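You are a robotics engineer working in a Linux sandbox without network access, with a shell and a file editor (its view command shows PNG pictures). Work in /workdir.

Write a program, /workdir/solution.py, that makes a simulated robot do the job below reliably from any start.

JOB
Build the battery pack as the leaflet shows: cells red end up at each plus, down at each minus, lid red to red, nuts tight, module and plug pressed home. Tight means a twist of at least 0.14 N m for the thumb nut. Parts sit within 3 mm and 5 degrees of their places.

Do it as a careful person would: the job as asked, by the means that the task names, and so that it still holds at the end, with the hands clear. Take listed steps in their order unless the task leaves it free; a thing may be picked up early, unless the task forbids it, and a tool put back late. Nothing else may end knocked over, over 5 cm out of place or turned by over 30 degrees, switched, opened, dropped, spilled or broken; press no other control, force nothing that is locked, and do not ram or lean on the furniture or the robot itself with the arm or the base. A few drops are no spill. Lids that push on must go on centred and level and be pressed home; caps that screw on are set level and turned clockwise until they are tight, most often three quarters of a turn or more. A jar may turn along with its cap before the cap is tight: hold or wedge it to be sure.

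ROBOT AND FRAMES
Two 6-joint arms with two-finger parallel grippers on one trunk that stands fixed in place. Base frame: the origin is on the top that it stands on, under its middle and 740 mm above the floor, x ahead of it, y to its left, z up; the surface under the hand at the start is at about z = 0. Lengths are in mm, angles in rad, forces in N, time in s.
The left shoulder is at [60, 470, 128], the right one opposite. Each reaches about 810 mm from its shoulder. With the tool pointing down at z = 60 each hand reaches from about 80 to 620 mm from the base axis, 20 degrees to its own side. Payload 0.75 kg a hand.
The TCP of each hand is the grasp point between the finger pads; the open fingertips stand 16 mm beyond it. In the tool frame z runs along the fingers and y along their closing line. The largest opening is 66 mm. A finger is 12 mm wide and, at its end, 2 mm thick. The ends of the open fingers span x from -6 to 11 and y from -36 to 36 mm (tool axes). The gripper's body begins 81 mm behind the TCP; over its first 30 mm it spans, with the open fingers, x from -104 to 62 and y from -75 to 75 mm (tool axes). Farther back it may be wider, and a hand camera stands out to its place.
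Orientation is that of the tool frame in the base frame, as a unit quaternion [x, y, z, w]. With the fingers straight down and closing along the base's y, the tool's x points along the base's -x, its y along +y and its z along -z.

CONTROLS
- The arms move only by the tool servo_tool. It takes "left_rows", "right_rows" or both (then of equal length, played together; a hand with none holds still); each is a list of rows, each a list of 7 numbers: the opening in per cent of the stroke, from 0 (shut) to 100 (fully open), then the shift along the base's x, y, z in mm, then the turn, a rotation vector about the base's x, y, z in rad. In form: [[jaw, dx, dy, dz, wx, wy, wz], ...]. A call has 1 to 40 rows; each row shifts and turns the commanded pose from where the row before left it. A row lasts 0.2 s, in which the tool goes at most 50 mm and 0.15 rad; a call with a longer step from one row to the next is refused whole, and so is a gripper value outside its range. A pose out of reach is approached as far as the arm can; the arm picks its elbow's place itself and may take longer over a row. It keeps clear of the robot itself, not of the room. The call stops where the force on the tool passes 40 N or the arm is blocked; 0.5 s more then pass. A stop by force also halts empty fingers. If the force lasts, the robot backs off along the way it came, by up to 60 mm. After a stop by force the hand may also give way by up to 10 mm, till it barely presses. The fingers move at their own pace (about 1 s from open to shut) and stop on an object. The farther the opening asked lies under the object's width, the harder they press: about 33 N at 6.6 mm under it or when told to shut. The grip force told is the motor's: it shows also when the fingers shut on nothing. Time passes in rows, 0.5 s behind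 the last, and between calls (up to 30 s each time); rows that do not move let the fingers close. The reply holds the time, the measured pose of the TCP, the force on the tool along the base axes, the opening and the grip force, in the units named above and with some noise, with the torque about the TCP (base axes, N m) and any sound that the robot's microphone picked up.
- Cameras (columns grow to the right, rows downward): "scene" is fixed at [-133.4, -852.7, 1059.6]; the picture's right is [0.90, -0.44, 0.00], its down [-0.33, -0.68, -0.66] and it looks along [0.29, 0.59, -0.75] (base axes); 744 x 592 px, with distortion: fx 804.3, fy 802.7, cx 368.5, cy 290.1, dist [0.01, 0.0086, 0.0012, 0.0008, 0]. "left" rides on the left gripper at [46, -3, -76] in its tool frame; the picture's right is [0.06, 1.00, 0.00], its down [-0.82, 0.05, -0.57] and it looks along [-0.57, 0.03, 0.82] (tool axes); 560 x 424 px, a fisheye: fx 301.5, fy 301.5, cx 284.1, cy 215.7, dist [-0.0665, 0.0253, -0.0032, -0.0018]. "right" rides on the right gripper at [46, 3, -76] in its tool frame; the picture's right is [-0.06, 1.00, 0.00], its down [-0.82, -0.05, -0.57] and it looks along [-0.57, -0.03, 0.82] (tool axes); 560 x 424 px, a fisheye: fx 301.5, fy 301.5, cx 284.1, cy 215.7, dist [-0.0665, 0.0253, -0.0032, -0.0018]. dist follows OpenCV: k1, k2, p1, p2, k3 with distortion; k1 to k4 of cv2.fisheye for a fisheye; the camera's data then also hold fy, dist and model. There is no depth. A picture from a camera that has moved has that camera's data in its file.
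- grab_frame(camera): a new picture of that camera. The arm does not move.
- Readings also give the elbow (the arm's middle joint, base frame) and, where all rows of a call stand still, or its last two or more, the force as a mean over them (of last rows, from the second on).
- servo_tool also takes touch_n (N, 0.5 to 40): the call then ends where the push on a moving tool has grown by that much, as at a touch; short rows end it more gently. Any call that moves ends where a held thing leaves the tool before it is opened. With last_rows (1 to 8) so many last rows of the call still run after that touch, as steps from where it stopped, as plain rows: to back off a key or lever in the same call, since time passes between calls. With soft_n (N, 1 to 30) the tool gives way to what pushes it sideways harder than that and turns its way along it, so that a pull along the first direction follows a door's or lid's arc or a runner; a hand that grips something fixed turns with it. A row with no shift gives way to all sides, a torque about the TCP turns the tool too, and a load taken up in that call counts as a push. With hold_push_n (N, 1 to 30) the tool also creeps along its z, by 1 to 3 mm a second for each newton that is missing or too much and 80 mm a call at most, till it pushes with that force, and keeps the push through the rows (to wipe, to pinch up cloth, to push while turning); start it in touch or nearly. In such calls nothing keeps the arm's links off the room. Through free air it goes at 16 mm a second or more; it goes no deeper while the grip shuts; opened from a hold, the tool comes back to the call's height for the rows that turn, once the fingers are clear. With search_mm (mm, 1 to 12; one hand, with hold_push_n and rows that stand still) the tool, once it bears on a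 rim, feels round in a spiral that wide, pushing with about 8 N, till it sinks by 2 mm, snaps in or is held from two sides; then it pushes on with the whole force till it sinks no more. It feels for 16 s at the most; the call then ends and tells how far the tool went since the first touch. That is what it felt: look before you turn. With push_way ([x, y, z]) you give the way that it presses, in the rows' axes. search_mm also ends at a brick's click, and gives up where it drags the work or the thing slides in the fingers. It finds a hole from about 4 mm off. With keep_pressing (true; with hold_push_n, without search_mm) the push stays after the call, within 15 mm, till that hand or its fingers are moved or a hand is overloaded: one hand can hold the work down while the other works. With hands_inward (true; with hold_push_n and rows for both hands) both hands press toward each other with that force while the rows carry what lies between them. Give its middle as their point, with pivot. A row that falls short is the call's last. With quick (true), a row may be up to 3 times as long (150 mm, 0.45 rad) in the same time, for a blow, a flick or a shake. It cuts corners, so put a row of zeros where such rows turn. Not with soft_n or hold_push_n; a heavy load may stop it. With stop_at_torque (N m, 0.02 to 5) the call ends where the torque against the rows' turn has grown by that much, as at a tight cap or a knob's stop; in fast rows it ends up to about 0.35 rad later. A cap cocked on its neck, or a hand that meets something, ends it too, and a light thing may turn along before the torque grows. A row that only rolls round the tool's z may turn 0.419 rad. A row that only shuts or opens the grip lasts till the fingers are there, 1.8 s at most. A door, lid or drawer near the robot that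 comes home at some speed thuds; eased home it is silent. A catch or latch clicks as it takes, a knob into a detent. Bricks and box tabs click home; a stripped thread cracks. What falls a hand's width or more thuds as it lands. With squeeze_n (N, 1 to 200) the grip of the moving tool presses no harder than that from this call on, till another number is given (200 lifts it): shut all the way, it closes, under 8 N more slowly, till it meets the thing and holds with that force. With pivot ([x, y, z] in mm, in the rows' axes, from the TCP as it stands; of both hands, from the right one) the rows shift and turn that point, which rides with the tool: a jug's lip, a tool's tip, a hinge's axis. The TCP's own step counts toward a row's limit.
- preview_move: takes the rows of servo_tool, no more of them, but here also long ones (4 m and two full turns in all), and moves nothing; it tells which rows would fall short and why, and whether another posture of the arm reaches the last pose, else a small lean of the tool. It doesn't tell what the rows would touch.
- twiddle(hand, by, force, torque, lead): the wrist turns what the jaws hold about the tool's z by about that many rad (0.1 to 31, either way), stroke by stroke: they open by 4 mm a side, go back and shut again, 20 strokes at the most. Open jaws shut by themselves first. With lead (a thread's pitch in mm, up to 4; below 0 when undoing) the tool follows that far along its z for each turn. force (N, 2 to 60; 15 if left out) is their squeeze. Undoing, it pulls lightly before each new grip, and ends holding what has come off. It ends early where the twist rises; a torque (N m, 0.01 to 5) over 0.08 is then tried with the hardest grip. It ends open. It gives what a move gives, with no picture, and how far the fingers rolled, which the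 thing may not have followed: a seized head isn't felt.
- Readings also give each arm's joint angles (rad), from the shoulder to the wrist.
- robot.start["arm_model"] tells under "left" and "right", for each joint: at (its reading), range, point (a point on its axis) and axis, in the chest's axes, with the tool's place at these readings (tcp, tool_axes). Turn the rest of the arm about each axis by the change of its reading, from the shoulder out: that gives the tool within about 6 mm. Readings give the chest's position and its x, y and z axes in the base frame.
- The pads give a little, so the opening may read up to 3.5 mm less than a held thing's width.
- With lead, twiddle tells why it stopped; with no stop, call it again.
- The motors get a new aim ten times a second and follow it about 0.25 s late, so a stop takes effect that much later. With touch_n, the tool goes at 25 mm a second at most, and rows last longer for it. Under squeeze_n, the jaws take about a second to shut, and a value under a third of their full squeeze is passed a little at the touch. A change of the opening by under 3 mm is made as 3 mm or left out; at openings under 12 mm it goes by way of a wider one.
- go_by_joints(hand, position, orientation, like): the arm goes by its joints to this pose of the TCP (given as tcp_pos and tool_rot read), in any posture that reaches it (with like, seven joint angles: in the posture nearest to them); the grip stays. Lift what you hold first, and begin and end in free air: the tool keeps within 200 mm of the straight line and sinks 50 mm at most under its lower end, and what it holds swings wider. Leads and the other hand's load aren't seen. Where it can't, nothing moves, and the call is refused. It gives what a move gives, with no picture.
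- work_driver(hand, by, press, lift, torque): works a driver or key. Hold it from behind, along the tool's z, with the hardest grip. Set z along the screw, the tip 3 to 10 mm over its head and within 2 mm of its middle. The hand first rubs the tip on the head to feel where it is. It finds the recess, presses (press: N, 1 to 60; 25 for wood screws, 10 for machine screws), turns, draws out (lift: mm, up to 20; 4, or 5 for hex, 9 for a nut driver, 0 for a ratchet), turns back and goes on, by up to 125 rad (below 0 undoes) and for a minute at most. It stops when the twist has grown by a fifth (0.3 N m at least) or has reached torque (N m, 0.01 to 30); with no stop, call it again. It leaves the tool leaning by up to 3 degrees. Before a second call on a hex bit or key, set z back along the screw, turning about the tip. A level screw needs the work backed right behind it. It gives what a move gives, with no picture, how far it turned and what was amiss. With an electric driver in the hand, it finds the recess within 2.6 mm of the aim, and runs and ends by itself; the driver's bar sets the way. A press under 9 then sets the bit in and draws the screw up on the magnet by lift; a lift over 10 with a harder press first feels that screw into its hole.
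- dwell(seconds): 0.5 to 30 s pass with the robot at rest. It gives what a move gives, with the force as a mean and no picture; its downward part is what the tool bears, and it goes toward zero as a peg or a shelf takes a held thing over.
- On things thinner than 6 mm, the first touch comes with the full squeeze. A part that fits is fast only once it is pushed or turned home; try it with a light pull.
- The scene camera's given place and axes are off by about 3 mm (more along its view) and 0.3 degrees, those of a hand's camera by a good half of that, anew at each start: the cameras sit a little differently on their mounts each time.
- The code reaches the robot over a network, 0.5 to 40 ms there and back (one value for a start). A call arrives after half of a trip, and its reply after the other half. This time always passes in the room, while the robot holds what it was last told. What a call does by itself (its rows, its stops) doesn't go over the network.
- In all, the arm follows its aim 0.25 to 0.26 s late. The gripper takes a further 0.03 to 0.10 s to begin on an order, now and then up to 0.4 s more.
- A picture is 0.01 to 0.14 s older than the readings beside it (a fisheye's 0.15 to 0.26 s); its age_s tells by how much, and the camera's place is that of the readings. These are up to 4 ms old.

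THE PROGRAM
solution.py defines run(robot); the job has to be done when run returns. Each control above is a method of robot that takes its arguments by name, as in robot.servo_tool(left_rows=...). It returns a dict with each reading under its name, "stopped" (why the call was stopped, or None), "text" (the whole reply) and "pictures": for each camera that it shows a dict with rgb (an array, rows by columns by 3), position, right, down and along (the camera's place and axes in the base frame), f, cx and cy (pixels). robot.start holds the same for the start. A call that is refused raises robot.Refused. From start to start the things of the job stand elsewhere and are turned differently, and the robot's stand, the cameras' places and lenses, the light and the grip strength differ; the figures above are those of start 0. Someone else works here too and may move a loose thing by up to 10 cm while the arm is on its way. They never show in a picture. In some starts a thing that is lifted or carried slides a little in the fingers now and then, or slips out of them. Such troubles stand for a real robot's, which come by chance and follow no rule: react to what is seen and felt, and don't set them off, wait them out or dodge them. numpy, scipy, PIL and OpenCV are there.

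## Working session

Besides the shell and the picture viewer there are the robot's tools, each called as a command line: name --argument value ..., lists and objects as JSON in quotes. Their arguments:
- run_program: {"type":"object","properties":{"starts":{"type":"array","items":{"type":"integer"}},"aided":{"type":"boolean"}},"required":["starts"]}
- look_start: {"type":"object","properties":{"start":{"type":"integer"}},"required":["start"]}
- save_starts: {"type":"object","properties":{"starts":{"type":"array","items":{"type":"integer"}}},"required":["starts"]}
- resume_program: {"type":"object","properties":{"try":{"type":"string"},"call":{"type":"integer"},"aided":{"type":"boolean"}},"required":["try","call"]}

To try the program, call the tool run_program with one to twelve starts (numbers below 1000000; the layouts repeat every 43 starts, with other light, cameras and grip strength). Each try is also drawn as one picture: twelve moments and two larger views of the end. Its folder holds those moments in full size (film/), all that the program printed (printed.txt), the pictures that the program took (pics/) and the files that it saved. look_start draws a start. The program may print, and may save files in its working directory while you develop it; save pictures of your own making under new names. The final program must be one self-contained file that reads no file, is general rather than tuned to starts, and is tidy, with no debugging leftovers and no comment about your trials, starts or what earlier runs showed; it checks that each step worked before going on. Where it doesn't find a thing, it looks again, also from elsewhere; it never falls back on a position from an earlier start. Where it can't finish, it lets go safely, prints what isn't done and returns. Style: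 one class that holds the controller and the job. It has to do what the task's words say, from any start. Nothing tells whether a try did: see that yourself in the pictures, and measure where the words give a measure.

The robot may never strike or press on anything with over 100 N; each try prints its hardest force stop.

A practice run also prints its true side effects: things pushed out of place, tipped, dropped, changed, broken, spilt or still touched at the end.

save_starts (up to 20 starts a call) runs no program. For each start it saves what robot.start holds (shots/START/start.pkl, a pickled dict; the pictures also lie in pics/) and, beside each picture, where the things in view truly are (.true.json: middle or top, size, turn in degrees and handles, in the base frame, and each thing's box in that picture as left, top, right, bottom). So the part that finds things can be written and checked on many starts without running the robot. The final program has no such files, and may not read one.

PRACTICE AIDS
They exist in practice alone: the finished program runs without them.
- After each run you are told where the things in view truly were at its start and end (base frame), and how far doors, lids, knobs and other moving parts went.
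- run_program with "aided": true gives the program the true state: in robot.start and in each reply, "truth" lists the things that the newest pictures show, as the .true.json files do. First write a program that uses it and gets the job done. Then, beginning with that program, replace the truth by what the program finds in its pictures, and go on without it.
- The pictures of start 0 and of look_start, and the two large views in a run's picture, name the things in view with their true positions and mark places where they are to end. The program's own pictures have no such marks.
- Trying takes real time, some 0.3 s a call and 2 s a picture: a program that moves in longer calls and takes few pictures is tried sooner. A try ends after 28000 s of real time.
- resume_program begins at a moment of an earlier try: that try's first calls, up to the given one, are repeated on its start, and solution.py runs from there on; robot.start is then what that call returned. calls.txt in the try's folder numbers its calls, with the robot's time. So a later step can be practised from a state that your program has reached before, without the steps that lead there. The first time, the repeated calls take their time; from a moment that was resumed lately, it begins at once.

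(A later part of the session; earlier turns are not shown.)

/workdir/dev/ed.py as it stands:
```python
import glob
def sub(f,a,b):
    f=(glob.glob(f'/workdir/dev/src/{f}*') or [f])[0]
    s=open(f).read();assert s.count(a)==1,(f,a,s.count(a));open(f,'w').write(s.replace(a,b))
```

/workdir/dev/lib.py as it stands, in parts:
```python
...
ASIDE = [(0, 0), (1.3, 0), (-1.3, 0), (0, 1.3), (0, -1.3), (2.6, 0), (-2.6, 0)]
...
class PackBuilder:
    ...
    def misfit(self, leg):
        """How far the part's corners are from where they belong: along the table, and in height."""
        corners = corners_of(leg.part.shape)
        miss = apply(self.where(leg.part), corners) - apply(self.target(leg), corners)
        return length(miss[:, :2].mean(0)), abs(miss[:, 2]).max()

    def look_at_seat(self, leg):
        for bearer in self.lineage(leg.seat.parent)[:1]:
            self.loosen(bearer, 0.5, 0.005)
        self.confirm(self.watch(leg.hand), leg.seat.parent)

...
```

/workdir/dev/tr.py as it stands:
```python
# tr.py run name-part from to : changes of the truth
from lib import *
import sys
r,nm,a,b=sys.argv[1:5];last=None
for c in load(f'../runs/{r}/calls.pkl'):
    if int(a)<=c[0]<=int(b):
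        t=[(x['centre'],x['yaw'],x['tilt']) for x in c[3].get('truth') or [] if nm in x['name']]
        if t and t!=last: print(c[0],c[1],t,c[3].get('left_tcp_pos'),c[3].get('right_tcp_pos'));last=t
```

View /workdir/dev/m1.png

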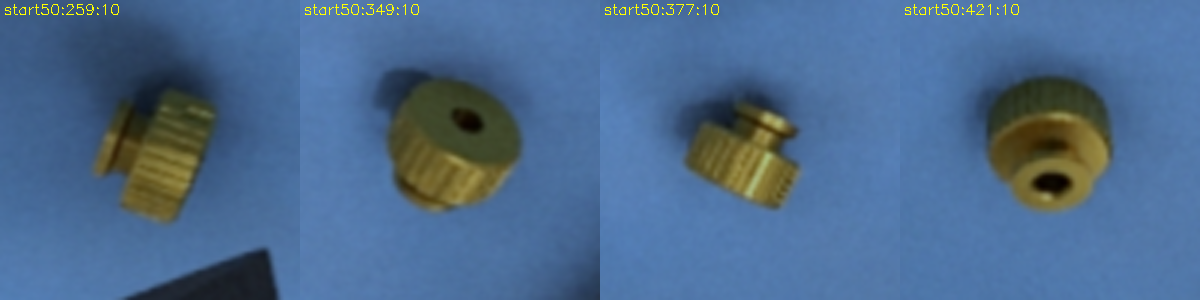

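```bash
cd /workdir/dev; export OMP_NUM_THREADS=1; python - <<'EOF'
from ed import sub
sub('70','''            else:
                return False
        self.look_at_seat(leg)
        return self.misfit(leg)[1] < 3.5''','''            else:
                if leg.seat.parent:
                    return False
        self.look_at_seat(leg)
        return self.misfit(leg)[1] < (3.5 if leg.seat.parent else 7)''')
sub('70','''in np.multiply(ASIDE, 0.2 if fit else 1):''','''in np.multiply(ASIDE if seat.parent else ASIDE[:1], 0.2 if fit else 1):''')
EOF
awk '($1>=400 && $1<=490)' ../runs/041_start44/log.txt | grep "thread\|seen nu\|choose\|SETB" | cut -c1-110; python tr.py 041_start44 nut 405 490 | cut -c1-150 | head -70
```

```text
401   seen nu10 0.94 0.84 2932
403   seen nu10 0.85 0.77 2948
405   seen nu10 0.76 0.74 2926
414   seen nu10 0.82 0.77 2935
414   thread False  [1.6 2.5]
416   seen nu10 0.75 0.76 2936
425   seen nu10 0.84 0.76 2925
425   thread False  [0.9 1.6]
427   seen nu10 0.88 0.78 2933
436   seen nu10 0.88 0.79 2936
436   thread False  [0.6 1.7]
438   seen nu10 0.88 0.79 2937
447   seen nu10 0.86 0.78 2938
447   thread False  [1.  1.7]
449   seen nu10 0.79 0.79 2944
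460   seen nu10 0.92 0.82 2860
460   thread False  [1.  1.5]
462   seen nu10 0.88 0.81 2853
471   seen nu10 0.94 0.81 2860
471   thread False  [2.3 2.7]
473   seen nu10 0.85 0.78 2850
485   seen nu10 0.90 0.81 2850
485   thread False  [0.9 1.9]
485 SETBACK the nut doesn't go into its place
405 grab_frame [([120.0, -106.0, 105.0], 74.0, 0), ([280.0, -100.0, 93.0], 27.0, 0)] None None
406 servo_tool [([121.0, -103.0, 102.0], 73.0, 1), ([280.0, -100.0, 93.0], 27.0, 0)] [311.2, 471.8, 237.8] [116.2, -94.3, 115.4]
407 servo_tool [([121.0, -103.0, 100.0], 73.0, 1), ([280.0, -100.0, 93.0], 27.0, 0)] [311.2, 471.8, 237.8] [116.3, -94.4, 113.3]
408 servo_tool [([121.0, -101.0, 100.0], 73.0, 1), ([280.0, -100.0, 93.0], 27.0, 0)] [311.2, 471.8, 237.8] [116.6, -92.6, 113.4]
409 servo_tool [([121.0, -102.0, 99.0], 73.0, 1), ([280.0, -100.0, 93.0], 27.0, 0)] [311.2, 471.8, 237.8] [116.5, -93.7, 112.3]
412 servo_tool [([121.0, -102.0, 99.0], 73.0, 2), ([280.0, -100.0, 93.0], 27.0, 0)] [311.2, 471.8, 237.8] [116.4, -94.2, 112.4]
413 servo_tool [([121.0, -103.0, 99.0], 73.0, 2), ([280.0, -100.0, 93.0], 27.0, 0)] [311.2, 471.8, 237.8] [116.5, -94.3, 112.2]
415 servo_tool [([121.0, -106.0, 104.0], 77.0, 1), ([280.0, -99.0, 93.0], 28.0, 0)] [311.2, 471.8, 237.8] [116.5, -96.5, 117.3]
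417 servo_tool [([122.0, -106.0, 99.0], 77.0, 1), ([280.0, -99.0, 93.0], 28.0, 0)] [311.2, 471.8, 237.8] [117.3, -97.3, 112.7]
418 servo_tool [([122.0, -105.0, 99.0], 77.0, 1), ([280.0, -99.0, 93.0], 28.0, 0)] [311.2, 471.8, 237.8] [117.3, -96.8, 112.6]
419 servo_tool [([121.0, -104.0, 101.0], 77.0, 2), ([280.0, -99.0, 93.0], 28.0, 0)] [311.2, 471.8, 237.8] [117.1, -94.8, 115.1]
420 servo_tool [([121.0, -103.0, 101.0], 77.0, 2), ([280.0, -99.0, 93.0], 28.0, 0)] [311.2, 471.8, 237.8] [116.7, -94.9, 114.4]
421 servo_tool [([122.0, -106.0, 99.0], 80.0, 1), ([280.0, -99.0, 93.0], 28.0, 0)] [311.2, 471.8, 237.8] [117.1, -96.7, 112.3]
422 servo_tool [([122.0, -105.0, 98.0], 80.0, 0), ([279.0, -98.0, 93.0], 28.0, 0)] [311.2, 471.8, 237.8] [117.2, -96.0, 111.5]
423 servo_tool [([122.0, -105.0, 98.0], 80.0, 0), ([279.0, -99.0, 93.0], 28.0, 0)] [311.2, 471.8, 237.8] [117.2, -96.1, 111.4]
424 servo_tool [([122.0, -106.0, 98.0], 80.0, 0), ([279.0, -99.0, 93.0], 28.0, 0)] [311.2, 471.8, 237.8] [117.1, -96.4, 111.3]
426 servo_tool [([121.0, -104.0, 105.0], 80.0, 0), ([279.0, -99.0, 93.0], 28.0, 0)] [311.2, 471.8, 237.8] [116.5, -94.6, 119.3]
428 servo_tool [([120.0, -105.0, 101.0], 81.0, 1), ([279.0, -99.0, 93.0], 28.0, 0)] [311.2, 471.8, 237.8] [115.4, -96.5, 114.6]
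429 servo_tool [([120.0, -106.0, 101.0], 81.0, 1), ([279.0, -99.0, 93.0], 28.0, 0)] [311.2, 471.8, 237.8] [115.1, -97.5, 114.8]
430 servo_tool [([121.0, -105.0, 100.0], 81.0, 1), ([279.0, -99.0, 93.0], 28.0, 0)] [311.2, 471.8, 237.8] [116.7, -96.6, 113.9]
431 servo_tool [([121.0, -106.0, 98.0], 82.0, 0), ([279.0, -99.0, 93.0], 28.0, 0)] [311.2, 471.8, 237.8] [117.1, -96.8, 111.5]
433 servo_tool [([121.0, -105.0, 98.0], 82.0, 0), ([279.0, -99.0, 93.0], 28.0, 0)] [311.2, 471.8, 237.8] [116.8, -96.4, 111.9]
435 servo_tool [([121.0, -106.0, 98.0], 81.0, 0), ([279.0, -99.0, 93.0], 28.0, 0)] [311.2, 471.8, 237.8] [116.7, -97.0, 111.4]
437 servo_tool [([120.0, -104.0, 106.0], 81.0, 0), ([279.0, -99.0, 93.0], 28.0, 0)] [311.2, 471.8, 237.8] [115.3, -94.6, 120.3]
439 servo_tool [([120.0, -104.0, 104.0], 81.0, 1), ([279.0, -99.0, 93.0], 28.0, 0)] [311.2, 471.8, 237.8] [115.6, -95.0, 117.9]
440 servo_tool [([120.0, -105.0, 100.0], 81.0, 1), ([279.0, -99.0, 93.0], 28.0, 0)] [311.2, 471.8, 237.8] [115.5, -96.2, 114.5]
441 servo_tool [([121.0, -106.0, 98.0], 85.0, 0), ([279.0, -99.0, 93.0], 28.0, 0)] [311.2, 471.8, 237.8] [116.7, -96.4, 111.7]
442 servo_tool [([121.0, -106.0, 98.0], 85.0, 0), ([279.0, -100.0, 93.0], 28.0, 0)] [311.2, 471.8, 237.8] [116.7, -96.4, 111.7]
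443 servo_tool [([121.0, -106.0, 98.0], 85.0, 0), ([279.0, -99.0, 93.0], 28.0, 0)] [311.2, 471.8, 237.8] [116.8, -96.3, 111.6]
448 servo_tool [([119.0, -104.0, 103.0], 85.0, 0), ([279.0, -100.0, 93.0], 28.0, 0)] [311.2, 471.8, 237.8] [114.8, -94.5, 117.1]
450 servo_tool [([118.0, -105.0, 100.0], 86.0, 1), ([279.0, -100.0, 93.0], 28.0, 0)] [311.2, 471.8, 237.8] [113.4, -95.7, 114.2]
451 servo_tool [([118.0, -106.0, 101.0], 86.0, 1), ([279.0, -100.0, 93.0], 28.0, 0)] [311.2, 471.8, 237.8] [113.3, -96.7, 115.3]
452 servo_tool [([122.0, -106.0, 101.0], 86.0, 1), ([279.0, -100.0, 93.0], 28.0, 0)] [311.2, 471.8, 237.8] [117.3, -96.3, 115.0]
453 servo_tool [([122.0, -105.0, 101.0], 86.0, 1), ([279.0, -100.0, 93.0], 28.0, 0)] [311.2, 471.8, 237.8] [117.4, -95.9, 115.0]
454 servo_tool [([121.0, -105.0, 100.0], 86.0, 1), ([279.0, -100.0, 93.0], 28.0, 0)] [311.2, 471.8, 237.8] [116.7, -95.4, 114.3]
455 servo_tool [([120.0, -107.0, 98.0], 87.0, 0), ([278.0, -100.0, 93.0], 28.0, 0)] [311.2, 471.8, 237.8] [116.0, -97.2, 111.8]
457 servo_tool [([120.0, -106.0, 98.0], 87.0, 1), ([278.0, -99.0, 93.0], 28.0, 1)] [311.2, 471.8, 237.8] [116.2, -96.0, 112.1]
458 servo_tool [([120.0, -105.0, 98.0], 87.0, 1), ([278.0, -98.0, 93.0], 28.0, 1)] [311.2, 471.8, 237.8] [115.9, -95.6, 112.2]
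461 servo_tool [([119.0, -103.0, 105.0], 88.0, 0), ([278.0, -99.0, 93.0], 28.0, 0)] [311.2, 471.8, 237.8] [114.6, -93.4, 119.6]
463 servo_tool [([118.0, -103.0, 104.0], 87.0, 1), ([278.0, -99.0, 93.0], 28.0, 0)] [311.2, 471.8, 237.8] [114.3, -93.2, 118.4]
464 servo_tool [([118.0, -104.0, 99.0], 87.0, 1), ([278.0, -99.0, 93.0], 28.0, 0)] [311.2, 471.8, 237.8] [114.0, -95.0, 113.2]
465 servo_tool [([119.0, -105.0, 99.0], 87.0, 0), ([277.0, -101.0, 93.0], 27.0, 0)] [311.2, 471.8, 237.8] [115.4, -95.6, 113.3]
466 servo_tool [([120.0, -103.0, 101.0], 87.0, 0), ([277.0, -101.0, 93.0], 27.0, 0)] [311.2, 471.8, 237.8] [115.5, -93.6, 116.1]
467 servo_tool [([120.0, -102.0, 100.0], 87.0, 1), ([277.0, -101.0, 93.0], 27.0, 0)] [311.2, 471.8, 237.8] [115.5, -92.8, 114.6]
468 servo_tool [([119.0, -103.0, 99.0], 87.0, 1), ([277.0, -101.0, 93.0], 27.0, 0)] [311.2, 471.8, 237.8] [115.3, -93.9, 113.2]
472 servo_tool [([117.0, -105.0, 105.0], 87.0, 0), ([277.0, -101.0, 93.0], 27.0, 0)] [311.2, 471.8, 237.8] [112.9, -95.3, 119.4]
474 servo_tool [([117.0, -104.0, 103.0], 87.0, 0), ([277.0, -101.0, 93.0], 27.0, 0)] [311.2, 471.8, 237.8] [112.8, -94.9, 117.4]
475 servo_tool [([119.0, -105.0, 99.0], 87.0, 3), ([277.0, -100.0, 93.0], 28.0, 0)] [311.2, 471.8, 237.8] [114.5, -96.6, 113.1]
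476 servo_tool [([119.0, -105.0, 100.0], 87.0, 3), ([277.0, -100.0, 93.0], 28.0, 0)] [311.2, 471.8, 237.8] [114.5, -96.5, 114.7]
477 servo_tool [([119.0, -104.0, 100.0], 87.0, 3), ([277.0, -100.0, 93.0], 28.0, 0)] [311.2, 471.8, 237.8] [114.7, -95.4, 114.8]
479 servo_tool [([119.0, -105.0, 98.0], 87.0, 0), ([277.0, -98.0, 93.0], 28.0, 0)] [311.2, 471.8, 237.8] [114.4, -96.0, 112.5]
480 servo_tool [([119.0, -105.0, 98.0], 87.0, 0), ([277.0, -99.0, 93.0], 28.0, 0)] [311.2, 471.8, 237.8] [114.4, -96.3, 112.4]
481 servo_tool [([119.0, -106.0, 98.0], 87.0, 0), ([277.0, -99.0, 93.0], 28.0, 0)] [311.2, 471.8, 237.8] [114.4, -96.4, 112.3]
483 servo_tool [([119.0, -105.0, 98.0], 87.0, 0), ([277.0, -99.0, 93.0], 28.0, 0)] [311.2, 471.8, 237.8] [114.4, -96.3, 112.3]
```

```bash
cd /workdir/dev; export OMP_NUM_THREADS=1; awk '($1>=548 && $1<=570)' ../runs/041_start56/log.txt | grep -v "  fit" | cut -c1-170;  awk '($1>=172 && $1<=225)' ../runs/041_start48/log.txt | grep -v "  fit" | cut -c1-110; python tr.py 041_start48 "teal" 180 205 | cut -c1-330 | head -20
```

```text
549   seen pl13 0.00 0.00 0 hidden [  74. -222.  -97.]
549   spot r pl13 True 0.87 [ 271. -199.    6.] [ 1. -2.  0.]
549 == checkpoint press in the plug
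549   choose pl13 right -0.57 1.42 direct
553   seen pl13 0.79 0.99 1544
555   seen pl13 0.62 0.99 2457
557   nudge [-0.1 -0.3  1.6] F [-1. -4.  8.] w 31.0
558   nudge [ 0.1 -0.4  1.6] F [ -6. -11.  17.] w 31.4
559   nudge [ 0.1 -0.5  1.5] F [ -6. -17.  25.] w 31.4
560 ! servo_tool [] stopped in row 4 (right hand): the force on the tool passed its limit at 43 N (the readings are from after the stop); the commanded pose is now the me
560 SETBACK the right arm was stopped: stopped in row 4 (right hand): the force on the tool passed its limit at 43 N (the readings are from after the stop); the commanded
561 ! go_by_joints [] None
563 ! go_by_joints [] None
563 == checkpoint press in the plug
563   choose pl13 right -0.57 1.41 direct
567   seen pl13 0.98 0.93 1707
569   seen pl13 0.96 0.93 2191
174   seen cr0 0.87 0.93 16572
174   seen ce7 0.82 0.98 2283
174   release ce7 [ 0.92  0.3  -0.92 -0.01  0.7   0.  ]
174 == checkpoint put a cell into socket 4
174   choose ce5 left 1.0 0.17 direct
177   seen st1 0.95 0.99 18573
177   seen ce5 0.84 0.96 2142
179   seen st1 0.90 0.99 22848
179   seen ce5 0.89 0.95 3563
181   nudge [ 0.4  0.8 -0.6] F [-1. -1.  2.] w 29.9
182   set_jaw F [-0. -0.  3.] w 16.9
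184   seen ce5 0.90 0.86 5539
186   seen ce5 0.65 0.91 5507
186   seen ce5 0.84 0.91 5455
186   seen cr0 0.93 0.96 12134
187    bias 18 [-0.03  0.    0.02 -0.01 -0.01 -0.01] [ 2.2  10.19  9.54  1.26  1.75  3.22]
188   seen ce5 0.11 0.57 4783 hidden [-3. -2.  5.]
188   seen ce5 0.15 0.57 4731 hidden [-3. -2.  5.]
188   seen ce5 0.15 0.57 4750 hidden [-3. -2.  5.]
188   seen ce5 0.15 0.51 3128 hidden [ 1.  2. 22.]
188 SETBACK the cell sits askew in the fingers
190 ! go_by_joints [] None
191 ! go_by_joints [] None
191 == checkpoint put a cell into socket 4
191   choose ce5 left 1.0 0.11 direct
193   seen ce5 0.04 0.53 5455 hidden [-3. -2.  5.]
193   seen ce5 0.06 0.53 5454 hidden [-3. -2.  5.]
193   seen ce5 0.26 0.55 7120
193   seen ce5 0.32 0.46 6087
193   seen cr0 0.86 0.92 12609
194    bias 24 [-0.01  0.03  0.02 -0.01 -0.01 -0.  ] [ 2.2  10.19 10.88  1.26  2.09  3.22]
195   seen ce5 0.13 0.42 6173 NOT [-8. -8. -6.]
195   seen ce5 0.11 0.42 6050 NOT [-8. -8. -6.]
195   seen ce5 0.19 0.41 6166 NOT [-8. -8. -6.]
195   seen ce5 0.14 0.42 5711 NOT [-8. -8. -3.]
195 SETBACK the cell sits askew in the fingers
197 ! go_by_joints [] None
198 ! go_by_joints [] None
198 == checkpoint put a cell into socket 4
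198   choose ce5 left 0.99 0.19 direct
200   seen ce5 0.16 0.45 6156 NOT [-8. -8. -7.]
200   seen ce5 0.16 0.44 6086 NOT [-8. -8. -6.]
200   seen ce5 0.15 0.44 6071 NOT [-7. -8. -6.]
200   seen ce5 0.11 0.45 6017 NOT [-8. -8. -6.]
200 SETBACK the cell sits askew in the fingers
202 ! go_by_joints [] None
203 ! go_by_joints [] None
207 == checkpoint put a cell into socket 4
210   count_cells [('ce3', -1)]
210   seen ce5 0.00 0.82 66 hidden [-16. -13.  -0.]
210   spot s ce5 True 0.90 [233. 148.   9.] [3. 2. 0.]
210   choose ce3 left 1.0 0.16 direct
213   seen st1 0.94 0.99 13480
213   seen ce3 0.77 0.91 1937
215   seen st1 0.79 0.98 13642
215   seen ce3 0.79 0.95 3828
217   nudge [0.3 0.3 0.3] F [ 2. -0.  2.] w 29.9
218   set_jaw F [ 1. -0.  3.] w 16.9
220   seen ce3 0.85 0.81 5419
222   seen ce3 0.88 0.93 5381
222   seen cr0 0.92 0.95 12094
224   seen ce3 0.70 0.94 4888
224   seen ce3 0.79 0.94 4910
224   seen cr0 0.89 0.94 17110
180 servo_tool [([221.0, -18.0, 43.0], -119.0, 0), ([149.0, 279.0, 38.0], -55.0, 180), ([255.0, 9.0, 43.0], 51.0, 0), ([139.0, 242.0, 38.0], 45.0, 180), ([186.0, -46.0, 43.0], -76.0, 0), ([204.0, -32.0, 43.0], 64.0, 180)] [138.6, 243.1, 67.0] [311.2, -470.2, 238.6]
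182 servo_tool [([221.0, -18.0, 43.0], -119.0, 0), ([149.0, 279.0, 38.0], -55.0, 180), ([255.0, 9.0, 43.0], 51.0, 0), ([139.0, 243.0, 37.0], 45.0, 180), ([186.0, -46.0, 43.0], -76.0, 0), ([204.0, -32.0, 43.0], 64.0, 180)] [139.1, 245.7, 57.3] [311.2, -470.2, 238.6]
183 servo_tool [([221.0, -18.0, 43.0], -119.0, 0), ([149.0, 279.0, 38.0], -55.0, 180), ([255.0, 9.0, 43.0], 51.0, 0), ([140.0, 242.0, 116.0], 46.0, 179), ([186.0, -46.0, 43.0], -76.0, 0), ([204.0, -32.0, 43.0], 64.0, 180)] [139.4, 244.1, 135.6] [311.2, -470.2, 238.6]
185 servo_tool [([221.0, -18.0, 43.0], -119.0, 0), ([149.0, 279.0, 38.0], -55.0, 180), ([255.0, 9.0, 43.0], 51.0, 0), ([233.0, -7.0, 115.0], 6.0, 179), ([186.0, -46.0, 43.0], -76.0, 0), ([204.0, -32.0, 43.0], 64.0, 180)] [232.5, -3.4, 135.7] [311.2, -470.2, 238.6]
187 servo_tool [([219.0, -20.0, 43.0], -121.0, 7), ([149.0, 279.0, 38.0], -55.0, 180), ([256.0, 11.0, 43.0], 50.0, 5), ([250.0, -5.0, 76.0], -5.0, 138), ([186.0, -46.0, 43.0], -76.0, 0), ([203.0, -32.0, 43.0], 65.0, 177)] [253.0, 2.5, 91.3] [311.2, -470.2, 238.6]
189 servo_tool [([221.0, -18.0, 43.0], -123.0, 0), ([149.0, 279.0, 38.0], -55.0, 180), ([255.0, 9.0, 43.0], 50.0, 0), ([237.0, -8.0, 107.0], -5.0, 138), ([186.0, -46.0, 43.0], -76.0, 0), ([204.0, -32.0, 43.0], 65.0, 180)] [240.2, -1.8, 122.5] [311.2, -470.2, 238.6]
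190 go_by_joints [([221.0, -18.0, 43.0], -123.0, 0), ([149.0, 279.0, 38.0], -55.0, 180), ([255.0, 9.0, 43.0], 50.0, 0), ([237.0, -9.0, 107.0], -5.0, 138), ([186.0, -46.0, 43.0], -76.0, 0), ([204.0, -32.0, 43.0], 65.0, 180)] [240.3, -1.9, 122.7] [311.2, -470.2, 238.6]
192 servo_tool [([221.0, -18.0, 43.0], -123.0, 0), ([149.0, 279.0, 38.0], -55.0, 180), ([255.0, 9.0, 43.0], 50.0, 0), ([236.0, -9.0, 119.0], -5.0, 138), ([186.0, -46.0, 43.0], -76.0, 0), ([204.0, -32.0, 43.0], 65.0, 180)] [238.7, -2.2, 134.7] [311.3, -470.2, 238.7]
194 servo_tool [([221.0, -21.0, 43.0], -124.0, 7), ([149.0, 279.0, 38.0], -55.0, 180), ([256.0, 8.0, 43.0], 49.0, 4), ([237.0, -17.0, 84.0], -52.0, 90), ([187.0, -46.0, 43.0], -77.0, 0), ([204.0, -32.0, 43.0], 66.0, 180)] [241.1, -8.5, 90.7] [311.5, -470.2, 239.1]
196 servo_tool [([221.0, -18.0, 43.0], -123.0, 0), ([149.0, 279.0, 38.0], -55.0, 180), ([255.0, 10.0, 43.0], 49.0, 0), ([230.0, -18.0, 106.0], -52.0, 89), ([187.0, -46.0, 43.0], -77.0, 0), ([204.0, -32.0, 43.0], 66.0, 180)] [234.0, -9.5, 113.2] [311.6, -470.2, 239.2]
197 go_by_joints [([221.0, -18.0, 43.0], -123.0, 0), ([149.0, 279.0, 38.0], -55.0, 180), ([255.0, 10.0, 43.0], 49.0, 0), ([231.0, -18.0, 106.0], -52.0, 90), ([187.0, -46.0, 43.0], -77.0, 0), ([204.0, -32.0, 43.0], 66.0, 180)] [234.3, -9.7, 113.3] [311.6, -470.2, 239.2]
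199 servo_tool [([221.0, -18.0, 43.0], -123.0, 0), ([149.0, 279.0, 38.0], -55.0, 180), ([255.0, 10.0, 43.0], 49.0, 0), ([229.0, -15.0, 114.0], -52.0, 90), ([187.0, -46.0, 43.0], -77.0, 0), ([204.0, -32.0, 43.0], 66.0, 180)] [232.5, -7.1, 121.2] [311.6, -470.2, 239.2]
201 servo_tool [([221.0, -18.0, 43.0], -123.0, 0), ([149.0, 279.0, 38.0], -55.0, 180), ([255.0, 10.0, 43.0], 49.0, 0), ([229.0, -17.0, 153.0], -52.0, 90), ([187.0, -46.0, 43.0], -77.0, 0), ([204.0, -32.0, 43.0], 66.0, 180)] [232.4, -9.4, 159.6] [311.6, -470.1, 239.2]
202 go_by_joints [([221.0, -18.0, 43.0], -123.0, 0), ([149.0, 279.0, 38.0], -55.0, 180), ([255.0, 10.0, 43.0], 49.0, 0), ([229.0, -18.0, 153.0], -52.0, 90), ([187.0, -46.0, 43.0], -77.0, 0), ([204.0, -32.0, 43.0], 66.0, 180)] [232.8, -9.8, 159.9] [311.6, -470.1, 239.2]
204 servo_tool [([221.0, -18.0, 43.0], -123.0, 0), ([149.0, 279.0, 38.0], -55.0, 180), ([255.0, 10.0, 43.0], 49.0, 0), ([235.0, 152.0, 65.0], -105.0, 89), ([187.0, -46.0, 43.0], -77.0, 0), ([204.0, -32.0, 43.0], 66.0, 180)] [238.5, 158.6, 72.1] [311.7, -470.2, 239.6]
205 servo_tool [([221.0, -18.0, 43.0], -123.0, 0), ([149.0, 279.0, 38.0], -55.0, 180), ([255.0, 10.0, 43.0], 49.0, 0), ([236.0, 150.0, 26.0], -105.0, 89), ([187.0, -46.0, 43.0], -77.0, 0), ([204.0, -32.0, 43.0], 66.0, 180)] [239.8, 156.9, 33.1] [311.7, -470.4, 239.5]
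```

```bash
cd /workdir/dev; ls; wc -l src/*; cat build.sh; ./build.sh y1.py; cat y1.py
```

```text
a3.py
a6.py
a7.py
a8.py
a9.py
b1.py
b2.py
b3.py
b4.py
b5.py
b6.py
ba.py
ba6.pkl
base.py
build.sh
c1.py
c2.py
cal21.pkl
cal28.pkl
cal35.pkl
cal4.pkl
chk.py
cl.py
crop.py
d1.pkl
d1.py
d2.py
d3.py
d4.py
draw.py
e1.py
e2.py
e3.py
e4.py
ed.py
edg.py
f1.py
fake.py
fitshape.py
hooks.py
k1.py
k2.py
k3.py
kin.py
lag.py
lib.py
m1.png
m2.png
m3.png
mont.py
n1.py
n2.py
n3.py
n4.py
n5.py
n6.py
n7.py
nutp.py
nuts.py
pal.pkl
pal.py
pal2.npy
pal2.py
plot.py
pv.py
pz.py
rect.py
refit.py
rel.py
sc1.py
sc2.py
sc3.py
shapes.py
show.py
slip.py
sm.py
src
strokes.py
tilt.py
tr.py
v0.py
v1.py
w1.py
w2.py
w3.py
x1.py
x2.py
x3.py
x4.py
x5.py
x6.py
x7.py
x8.py
x9.py
xs.py
y1.py
y2.py
y3.py
y4.py
y5.py
y6.py
y7.py
   108 src/10_geometry.py
   119 src/20_parts.py
   263 src/30_vision.py
   180 src/35_detect.py
    89 src/40_arm.py
    72 src/45_grasps.py
   257 src/50_state.py
   111 src/55_motion.py
   151 src/60_plan.py
   189 src/65_find.py
   371 src/70_skills.py
  1910 total
#!/bin/bash
# build.sh experiment.py [resume-file]
cd /workdir/dev
cat src/*.py > lib.py
if [ "$1" = final ]; then cp lib.py ../solution.py; exit; fi
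cat hooks.py >> lib.py
( cat lib.py; echo "RESUME='$2'"; cat $1 ) > ../solution.py
python -m py_compile ../solution.py
def experiment(b):
    if RESUME: b.take_stock=lambda:None
    b.build()
```

```bash
cd /workdir/dev; sed -n 1,520p src/70_skills*
```

```text
    # ------------------------------------------------------------ taking and putting

    def holds(self, hand, width):
        return -4.5 < hand.opening - width < 2

    def watch(self, hand):
        """Looks at the held part, which may have slid in the fingers."""
        part, view = hand.held, self.picture(hand)
        if not self.holds(hand, hand.leg.grasp.width):
            raise Setback(f"the {part.kind} has slipped out of the fingers")
        before = self.snapshot()
        for slide in (0.15, 1.5, 5, 12):
            self.restore(before)
            spread = adjoint(inverse(part.local)) @ np.diag([1, 0.05, 1, 0.002, 0.025, 0.002]) * slide
            spread[5] *= part.kind not in ("cell", "nut")
            self.covariance[part.slot, part.slot] += spread @ spread.T
            self.refine(view)
            if self.seen(view, part) and part.match > hand.match * (0.85 if slide < 1 else 0.7 if slide < 10 else 0):
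                hand.match = part.match
                return view
        self.restore(before)
        raise Setback(f"the {part.kind} sits askew in the fingers")

    def centre(self, hand, point, place, within):
        """Nudges a point of the tool till it is this near to a place along the table; gives the distance that is left."""
        for _ in range(4):
            miss = apply(self.where(hand), point) - place
            if length(miss[:2]) < within and abs(miss[2]) < 1.5:
                break
            self.nudge(hand, point, place)
        return length(apply(self.where(hand), point) - place)

    def grip(self, hand, part, grasp, equal):
        """Comes down on a part with open fingers, looking on the way, and shuts them."""
        def tool(height=0.0):
            return raised(self.where(part) @ equal @ grasp.tool, height)

        self.set_jaw(hand, grasp.opening)
        heights = (55, 45, 35)
        self.travel(hand, tool(heights[np.argmax(self.room(hand, np.array([*map(tool, heights)])) > 0)]))
        self.confirm(self.look(hand), part)
        self.glide(hand, tool(25))
        self.confirm(self.look(hand), part)
        self.glide(hand, tool(8))
        self.nudge(hand, 10 * Z, apply(tool(), 10 * Z))
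        if self.centre(hand, 10 * Z, apply(tool(), 10 * Z), 1.5) > 5:
            raise Setback(f"the fingers don't get round the {part.kind}")
        self.set_jaw(hand, 0)
        if not self.holds(hand, grasp.width):
            self.set_jaw(hand, grasp.opening)
            self.lose(part)
            raise Setback(f"the fingers missed the {part.kind}")

    def take(self, leg):
        hand, part = leg.hand, leg.part
        hand.leg, part.turned = leg, 0.0
        part.tried.append((hand, leg.grasp))
        self.grip(hand, part, leg.grasp, leg.first)
        lift, local = 75 if part.parent else 40, inverse(self.where(hand)) @ self.where(part) @ leg.first
        local[1, 3] -= apply(local, apply(leg.grasp.tool, 0 * Z))[1]
        self.assign(part, hand, self.where(hand) @ local, (0.7, 0.02, 0.7, 0.02))
        hand.held, hand.match = part, 0.5
        self.glide(hand, raised(self.where(hand), lift))
        self.watch(hand)

    def target(self, leg, height=0.0, aside=0 * X):
        return pose(aside + height * Z) @ self.where(leg.seat.parent) @ leg.seat.local @ leg.last

    def misfit(self, leg):
        """How far the part's corners are from where they belong: along the table, and in height."""
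        corners = corners_of(leg.part.shape)
        miss = apply(self.where(leg.part), corners) - apply(self.target(leg), corners)
        return length(miss[:, :2].mean(0)), abs(miss[:, 2]).max()

    def look_at_seat(self, leg):
        for bearer in self.lineage(leg.seat.parent)[:1]:
            self.loosen(bearer, 0.5, 0.005)
        self.confirm(self.watch(leg.hand), leg.seat.parent)

    def put(self, leg):
        """Lines the held part up over its seat and lowers it; where it catches, it is tried again a little aside."""
        hand, part, seat = leg.hand, leg.part, leg.seat
        hand.leg, fit = leg, seat.parent and dict(nut=self.thread, module=self.press, plug=self.press).get(part.kind)
        sides = (30, -30) if seat.parent and part.shape.radius > 60 else (0,)
        hovers = np.array([self.target(leg, seat.hover) @ pose(side * Y) @ inverse(part.local) for side in sides])
        self.travel(hand, hovers[self.room(hand, hovers).argmax()])
        self.look_at_seat(leg)
        tip = -CELL_HALF * self.target(leg)[2, :3] * (part.kind == "cell" and bool(seat.parent))
        for ahead, across in np.multiply(ASIDE if seat.parent else ASIDE[:1], 0.2 if fit else 1):
            self.glide(hand, self.target(leg, seat.entry + 9) @ inverse(part.local))
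            self.look_at_seat(leg)
            way = unit(np.cross(self.where(hand)[:3, 1], Z))
            aside = ahead * way + across * np.cross(Z, way)
            if seat.parent:
                self.glide(hand, self.target(leg, seat.entry + 5, aside) @ inverse(part.local), 20)
                self.centre(hand, apply(part.local, tip), apply(self.target(leg, seat.entry + 3, aside), tip), 0.8)
            if fit(leg, aside) if fit else self.lower(leg, tip, aside):
                return
        raise Setback(f"the {part.kind} doesn't go into its place")

    def lower(self, leg, tip, aside):
        """Lowers the held part's tip in stages, each with a second, harder push if need be; tells if it has arrived."""
        hand, point = leg.hand, apply(leg.part.local, tip)
        for height in np.linspace(leg.seat.entry + 3, -2, 2 + int(leg.seat.entry / 8))[1:]:
            place, aside = apply(self.target(leg, height, aside), tip), 0 * X
            for _ in range(2):
                self.nudge(hand, point, place, free=False)
                if (apply(self.where(hand), point) - place)[2] < 3 - min(height, 0):
                    break
            else:
                if leg.seat.parent:
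                    return False
        self.look_at_seat(leg)
        return self.misfit(leg)[1] < (3.5 if leg.seat.parent else 7)

    def push(self, hand, point, force):
        self.send(hand, np.linspace(hand.command, self.pushing(hand, hand.joints, point, force), 4)[[1, 2, 3, 3, 3]])

    def touch_down(self, leg, aside):
        """Brings the held part onto its seat's rim in short steps, in which the joints' play can't lead it astray."""
        hand, point = leg.hand, leg.part.local[:3, 3]
        self.centre(hand, point, self.target(leg, leg.seat.entry + 1, aside)[:3, 3], 0.6)
        self.nudge(hand, point, self.target(leg, leg.seat.entry - 1.5, aside)[:3, 3], free=False)
        self.push(hand, point, 7)
        self.look_at_seat(leg)

    def thread(self, leg, aside):
        """Sets the held nut on its stud and, if the thread has drawn it onto its axis, starts it; tells if it has.

        A picture tells little of depth, so the nut is taken to be where its line of sight meets the stud's height.
        """
        self.touch_down(leg, aside)
        hand, nut = leg.hand, self.where(leg.part)
        miss, sight = (nut - self.target(leg))[:3, 3], (nut - self.where(hand) @ hand.mount)[:3, 3]
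        if length(miss - sight * miss[2] / sight[2]) > 1 or abs(miss[2]) > 3 or length(nut[:2, 2]) > 0.05:
            return False
        turned = self.joints_for(hand, nut @ spin(Z, -FIRST_TURN) @ inverse(leg.part.local))
        leg.part.turned = FIRST_TURN
        self.send(hand, hand.command + np.outer(ramp(FIRST_TURN, 1), turned - hand.joints))
        return True

    def press(self, leg, aside):
        """Sets the held part into its socket's mouth and pushes ever harder till it snaps; tells if it is home."""
        hand, point, snaps = leg.hand, leg.part.local[:3, 3], self.snaps
        self.touch_down(leg, aside)
        if self.snaps == snaps and self.misfit(leg)[0] > 1.4:
            return False
        for force in (15, 20, 25, 30, 36, 42):
            if self.snaps == snaps and hand.force[2] < 28:
                self.push(hand, point, force)
        self.push(hand, point, 15)
        self.push(hand, point, 0)
        if self.snaps == snaps:
            self.look_at_seat(leg)
        return self.snaps > snaps or self.misfit(leg)[1] < 1.5

    def let_go(self, leg):
        hand, part, seat = leg.hand, leg.part, leg.seat
        where = self.where(seat.parent) @ seat.local
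        if seat.parent is None:
            now = self.where(part) @ inverse(leg.last)
            where = pose((*now[:2, 3], where[2, 3]), turn(untwist(now @ inverse(where))[5] * Z) @ where[:3, :3])
        self.assign(part, seat.parent, where, (0.8, 0.01, 1.5, 0.02) if seat.parent else (2, 0.05, 0.05, 0.001), seat)
        hand.held, part.tried = None, []
        self.set_jaw(hand, leg.grasp.opening)

    def release(self, leg):
        """Eases the arm, opens the fingers, draws back and sees whether the part stays in its seat."""
        hand = leg.hand
        if not leg.part.turned:
            self.nudge(hand, 10 * Z, apply(self.where(hand), 10 * Z), free=False)
        self.let_go(leg)
        self.glide(hand, raised(self.where(hand), 40))
        self.confirm(self.look(hand), leg.part)

    # ------------------------------------------------------------ tightening

    def over_nut(self, hand, nut, roll, height=0.0):
        """The posture in which a hand turns a nut, with its last joint at this angle."""
        return np.r_[self.joints_for(hand, raised(self.where(nut) @ TURNING_GRASP.tool, height))[:5], roll]

    def roll_range(self, hand, nut):
        """The longest stretch of the last joint over which the hand keeps clear while it turns a nut."""
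        rolls, balls = np.arange(-2.6, 2.61, 0.2), hand_balls(TURNING_GRASP.opening)
        body = balls[balls[:, 2] < -20]
        centres = np.array([apply(self.tool_at(hand, self.over_nut(hand, nut, roll)), body[:, :3]) for roll in rolls])
        gap = self.clearance(None, centres, body[:, 3], [nut])
        clear = np.r_[False, gap >= min(12, np.percentile(gap, 70)), False]
        starts, ends = np.flatnonzero(np.diff(clear)).reshape(-1, 2).T
        longest = (ends - starts).argmax()
        return rolls[starts[longest]], rolls[ends[longest] - 1]

    def roll(self, hand, joints, angle, pace, push):
        """Turns the last joint on from this posture while pushing down; gives the twist that the wrist then bears."""
        aim, count = self.pushing(hand, np.r_[joints[:5], hand.joints[5]], 0 * Z, push), int(np.ceil(angle / pace))
        aim[5] = hand.command[5]
        self.send(hand, aim + np.outer(np.arange(count + 3).clip(0, count) * angle / count, np.eye(6)[5]))
        return -hand.torque @ self.where(hand)[:3, 2]

    def regrip(self, hand, nut, roll):
        """Opens the fingers, turns the hand back, centres it on the nut and shuts the fingers again."""
        self.set_jaw(hand, TURNING_GRASP.opening)
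        self.drive(hand, [self.over_nut(hand, nut, roll)], 400)
        self.loosen(self.cradle, 1, 0.01)
        self.loosen(nut, 0.05, 0, 0.5)
        self.confirm(self.look(hand), nut)
        self.centre(hand, 10 * Z, apply(self.where(nut) @ TURNING_GRASP.tool, 10 * Z), 1.0)
        self.set_jaw(hand, 0)
        if not self.holds(hand, TURNING_GRASP.width):
            raise Setback("the fingers missed the nut")

    def pull(self, hand, nut, high, idle):
        """Turns on in short steps till the twist is ample or the fingers slip; gives the greatest twist beyond idle."""
        posture, width, twists = hand.joints, hand.opening, np.zeros(1)
        while hand.joints[5] < high and hand.opening > width - 1.2 and max(twists) < AMPLE and sum(twists > SNUG) < 4:
            nut.turned += 0.2
            twists = np.r_[twists, self.roll(hand, posture, 0.2, 0.1, 3) - idle]
        return max(twists)

    def tighten(self, nut):
        """Runs a nut down in long strokes, feels for its seat in short ones, and pulls it tight with fresh grips."""
        costs = self.grasp_costs(nut, [self.where(nut)], [TURNING_GRASP])[0]
        if np.isinf(costs.min()):
            raise Setback("can't reach a nut from above")
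        hand, idle, pulls = self.hands[costs.argmin()], [0.06], np.zeros(0)
        low, high = self.roll_range(hand, nut)
        self.set_jaw(hand, TURNING_GRASP.opening)
        self.travel(hand, self.tool_at(hand, self.over_nut(hand, nut, low, 35)))
        self.confirm(self.look(hand), nut)
        self.glide(hand, self.tool_at(hand, self.over_nut(hand, nut, low)))
        while sum(pulls > TIGHT) < 2 and sum(pulls > SNUG) < 6:
            if nut.turned > 2 * RUN_DOWN or len(pulls) > 15:
                raise Impasse("a thumb nut doesn't get tight")
            self.regrip(hand, nut, self.random.uniform(low, low + 0.4))
            if nut.turned < RUN_DOWN - 0.5:
                angle = min(high - hand.joints[5], RUN_DOWN - nut.turned)
                idle.append(self.roll(hand, hand.joints, angle, 0.3, 3))
                nut.turned += angle
            else:
                pulls = np.r_[pulls, self.pull(hand, nut, high, min(np.median(idle), 0.08))]
        self.set_jaw(hand, TURNING_GRASP.opening)
        self.glide(hand, raised(self.where(hand), 35))
        self.confirm(self.look(hand), nut)
        if max(pulls) < TIGHT:
            raise Setback("the fingers slip before the nut is tight")

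    # ------------------------------------------------------------ the job

    def choose(self, step):
        """The easiest next leg for a step, among the loose parts of its kind that point the right way best."""
        loose = [part for part in self.known(step.kind) if all(part.seat is not other.seat for other in self.steps)]
        loose = [part for part in loose if part.parent in self.hands] or loose
        upright = [round(self.where(part)[2, 2] * step.seat.local[2, 2]) for part in loose]
        loose = [part for part, value in zip(loose, upright) if value == max(upright)]
        for part in (self.cradle, *[self.lineage(part)[0] for part in loose]):
            if part.rough and part.parent is None:
                self.inspect(part)
                return None
        leg = min((self.plan(part, step.seat, relays=False) for part in loose), key=lambda leg: leg.cost)
        if leg.cost > 2.5:
            leg = min((self.plan(part, step.seat) for part in loose), key=lambda leg: leg.cost)
        if np.isinf(leg.cost):
            raise Setback(f"no way to bring the {step.kind} to its place")
        return leg

    def seated(self, step):
        return next((part for part in self.parts if part.seat is step.seat), None)

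    def undone(self):
        return [step for step in self.steps if step.tight is False or not self.seated(step)]

    def advance(self):
        """Does the next piece of work, or looks the finished pack over."""
        self.find_missing()
        step = next(iter(self.undone()), None)
        if step is None:
            self.look_over()
        elif self.seated(step):
            self.tighten(self.seated(step))
            step.tight = True
        elif leg := self.choose(step):
            if not leg.hand.held:
                self.take(leg)
            self.put(leg)
            self.release(leg)
        return step is None

    def look_over(self):
        if view := self.view_of(self.outline(self.lid)):
            self.loosen(self.cradle, 1, 0.01)
            self.refine(view)
            for part in self.parts[self.parts.index(self.lid):]:
                self.confirm(view, part)

    def arrived(self, leg):
        if leg.part.kind == "nut":
            return leg.part.turned > 0
        return leg.seat.parent in self.known() and max(self.misfit(leg)) < 3

    def recover(self):
        """After a setback: a part that has reached its seat is let go, empty fingers open, and low hands rise."""
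        for hand in self.hands:
            if hand.held and not self.holds(hand, hand.leg.grasp.width):
                self.lose(hand.held)
                hand.held = None
            if hand.held and self.arrived(hand.leg):
                self.let_go(hand.leg)
            if not hand.held and hand.jaw == 0:
                self.set_jaw(hand, hand.opening + 12)
            if self.where(hand)[2, 3] < 150:
                self.glide(hand, raised(self.where(hand), 40), free=False)
            self.get_in_step(hand)

    def put_aside(self, hand):
        """Lowers the held part, however it sits in the fingers, onto a free spot of the table and lets go of it."""
        part, balls = hand.held, self.carried_balls(hand)
        lowest = np.r_[self.where(part)[:2, 3], (apply(self.where(hand), balls[:, :3])[:, 2] - balls[:, 3]).min()]
        tools = np.array([pose((*seat.local[:2, 3], 0), turn(self.random.uniform(-1, 1) * Z)) @ pose(-lowest)
                          for seat in self.resting_seats(part)]).reshape(-1, 4, 4) @ self.where(hand)
        room = np.minimum(self.room(hand, tools), self.room(hand, raised(tools, 40)))
        if room.max() < 5:
            raise Setback(f"no room to lay the {part.kind} down")
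        self.travel(hand, raised(tools[room.argmax()], 40))
        self.glide(hand, raised(tools[room.argmax()], -2), 30, free=False)
        self.set_jaw(hand, hand.opening + 16)
        self.lose(part)
        hand.held = None
        self.glide(hand, raised(self.where(hand), 50))

    def empty_hands(self):
        for hand in self.hands:
            if hand.held:
                self.put_aside(hand)

    def persist(self, action):
        """Carries out an action and tries it again after each setback, now and then from the start with empty hands."""
        for failures in range(9):
            try:
                if failures:
                    self.recover()
                if failures in (3, 6):
                    self.empty_hands()
                return action()
            except (Setback, self.robot.Refused) as setback:
                print("Setback:", setback)
        raise Impasse("too many setbacks in a row")

    def withdraw(self):
        self.recover()
        self.empty_hands()
        for hand in self.hands:
            self.park(hand)

    def build(self):
        try:
            self.persist(self.take_stock)
            if not any(self.persist(self.advance) for _ in range(90)):
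                raise Impasse("the work makes no headway")
        except Impasse as impasse:
            print("Can't go on:", impasse)
        try:
            self.persist(self.withdraw)
        except Impasse:
            print("Not done: clear the hands")
        for step in self.undone():
            print("Not done:", step.name)


def run(robot):
    PackBuilder(robot).build()
```

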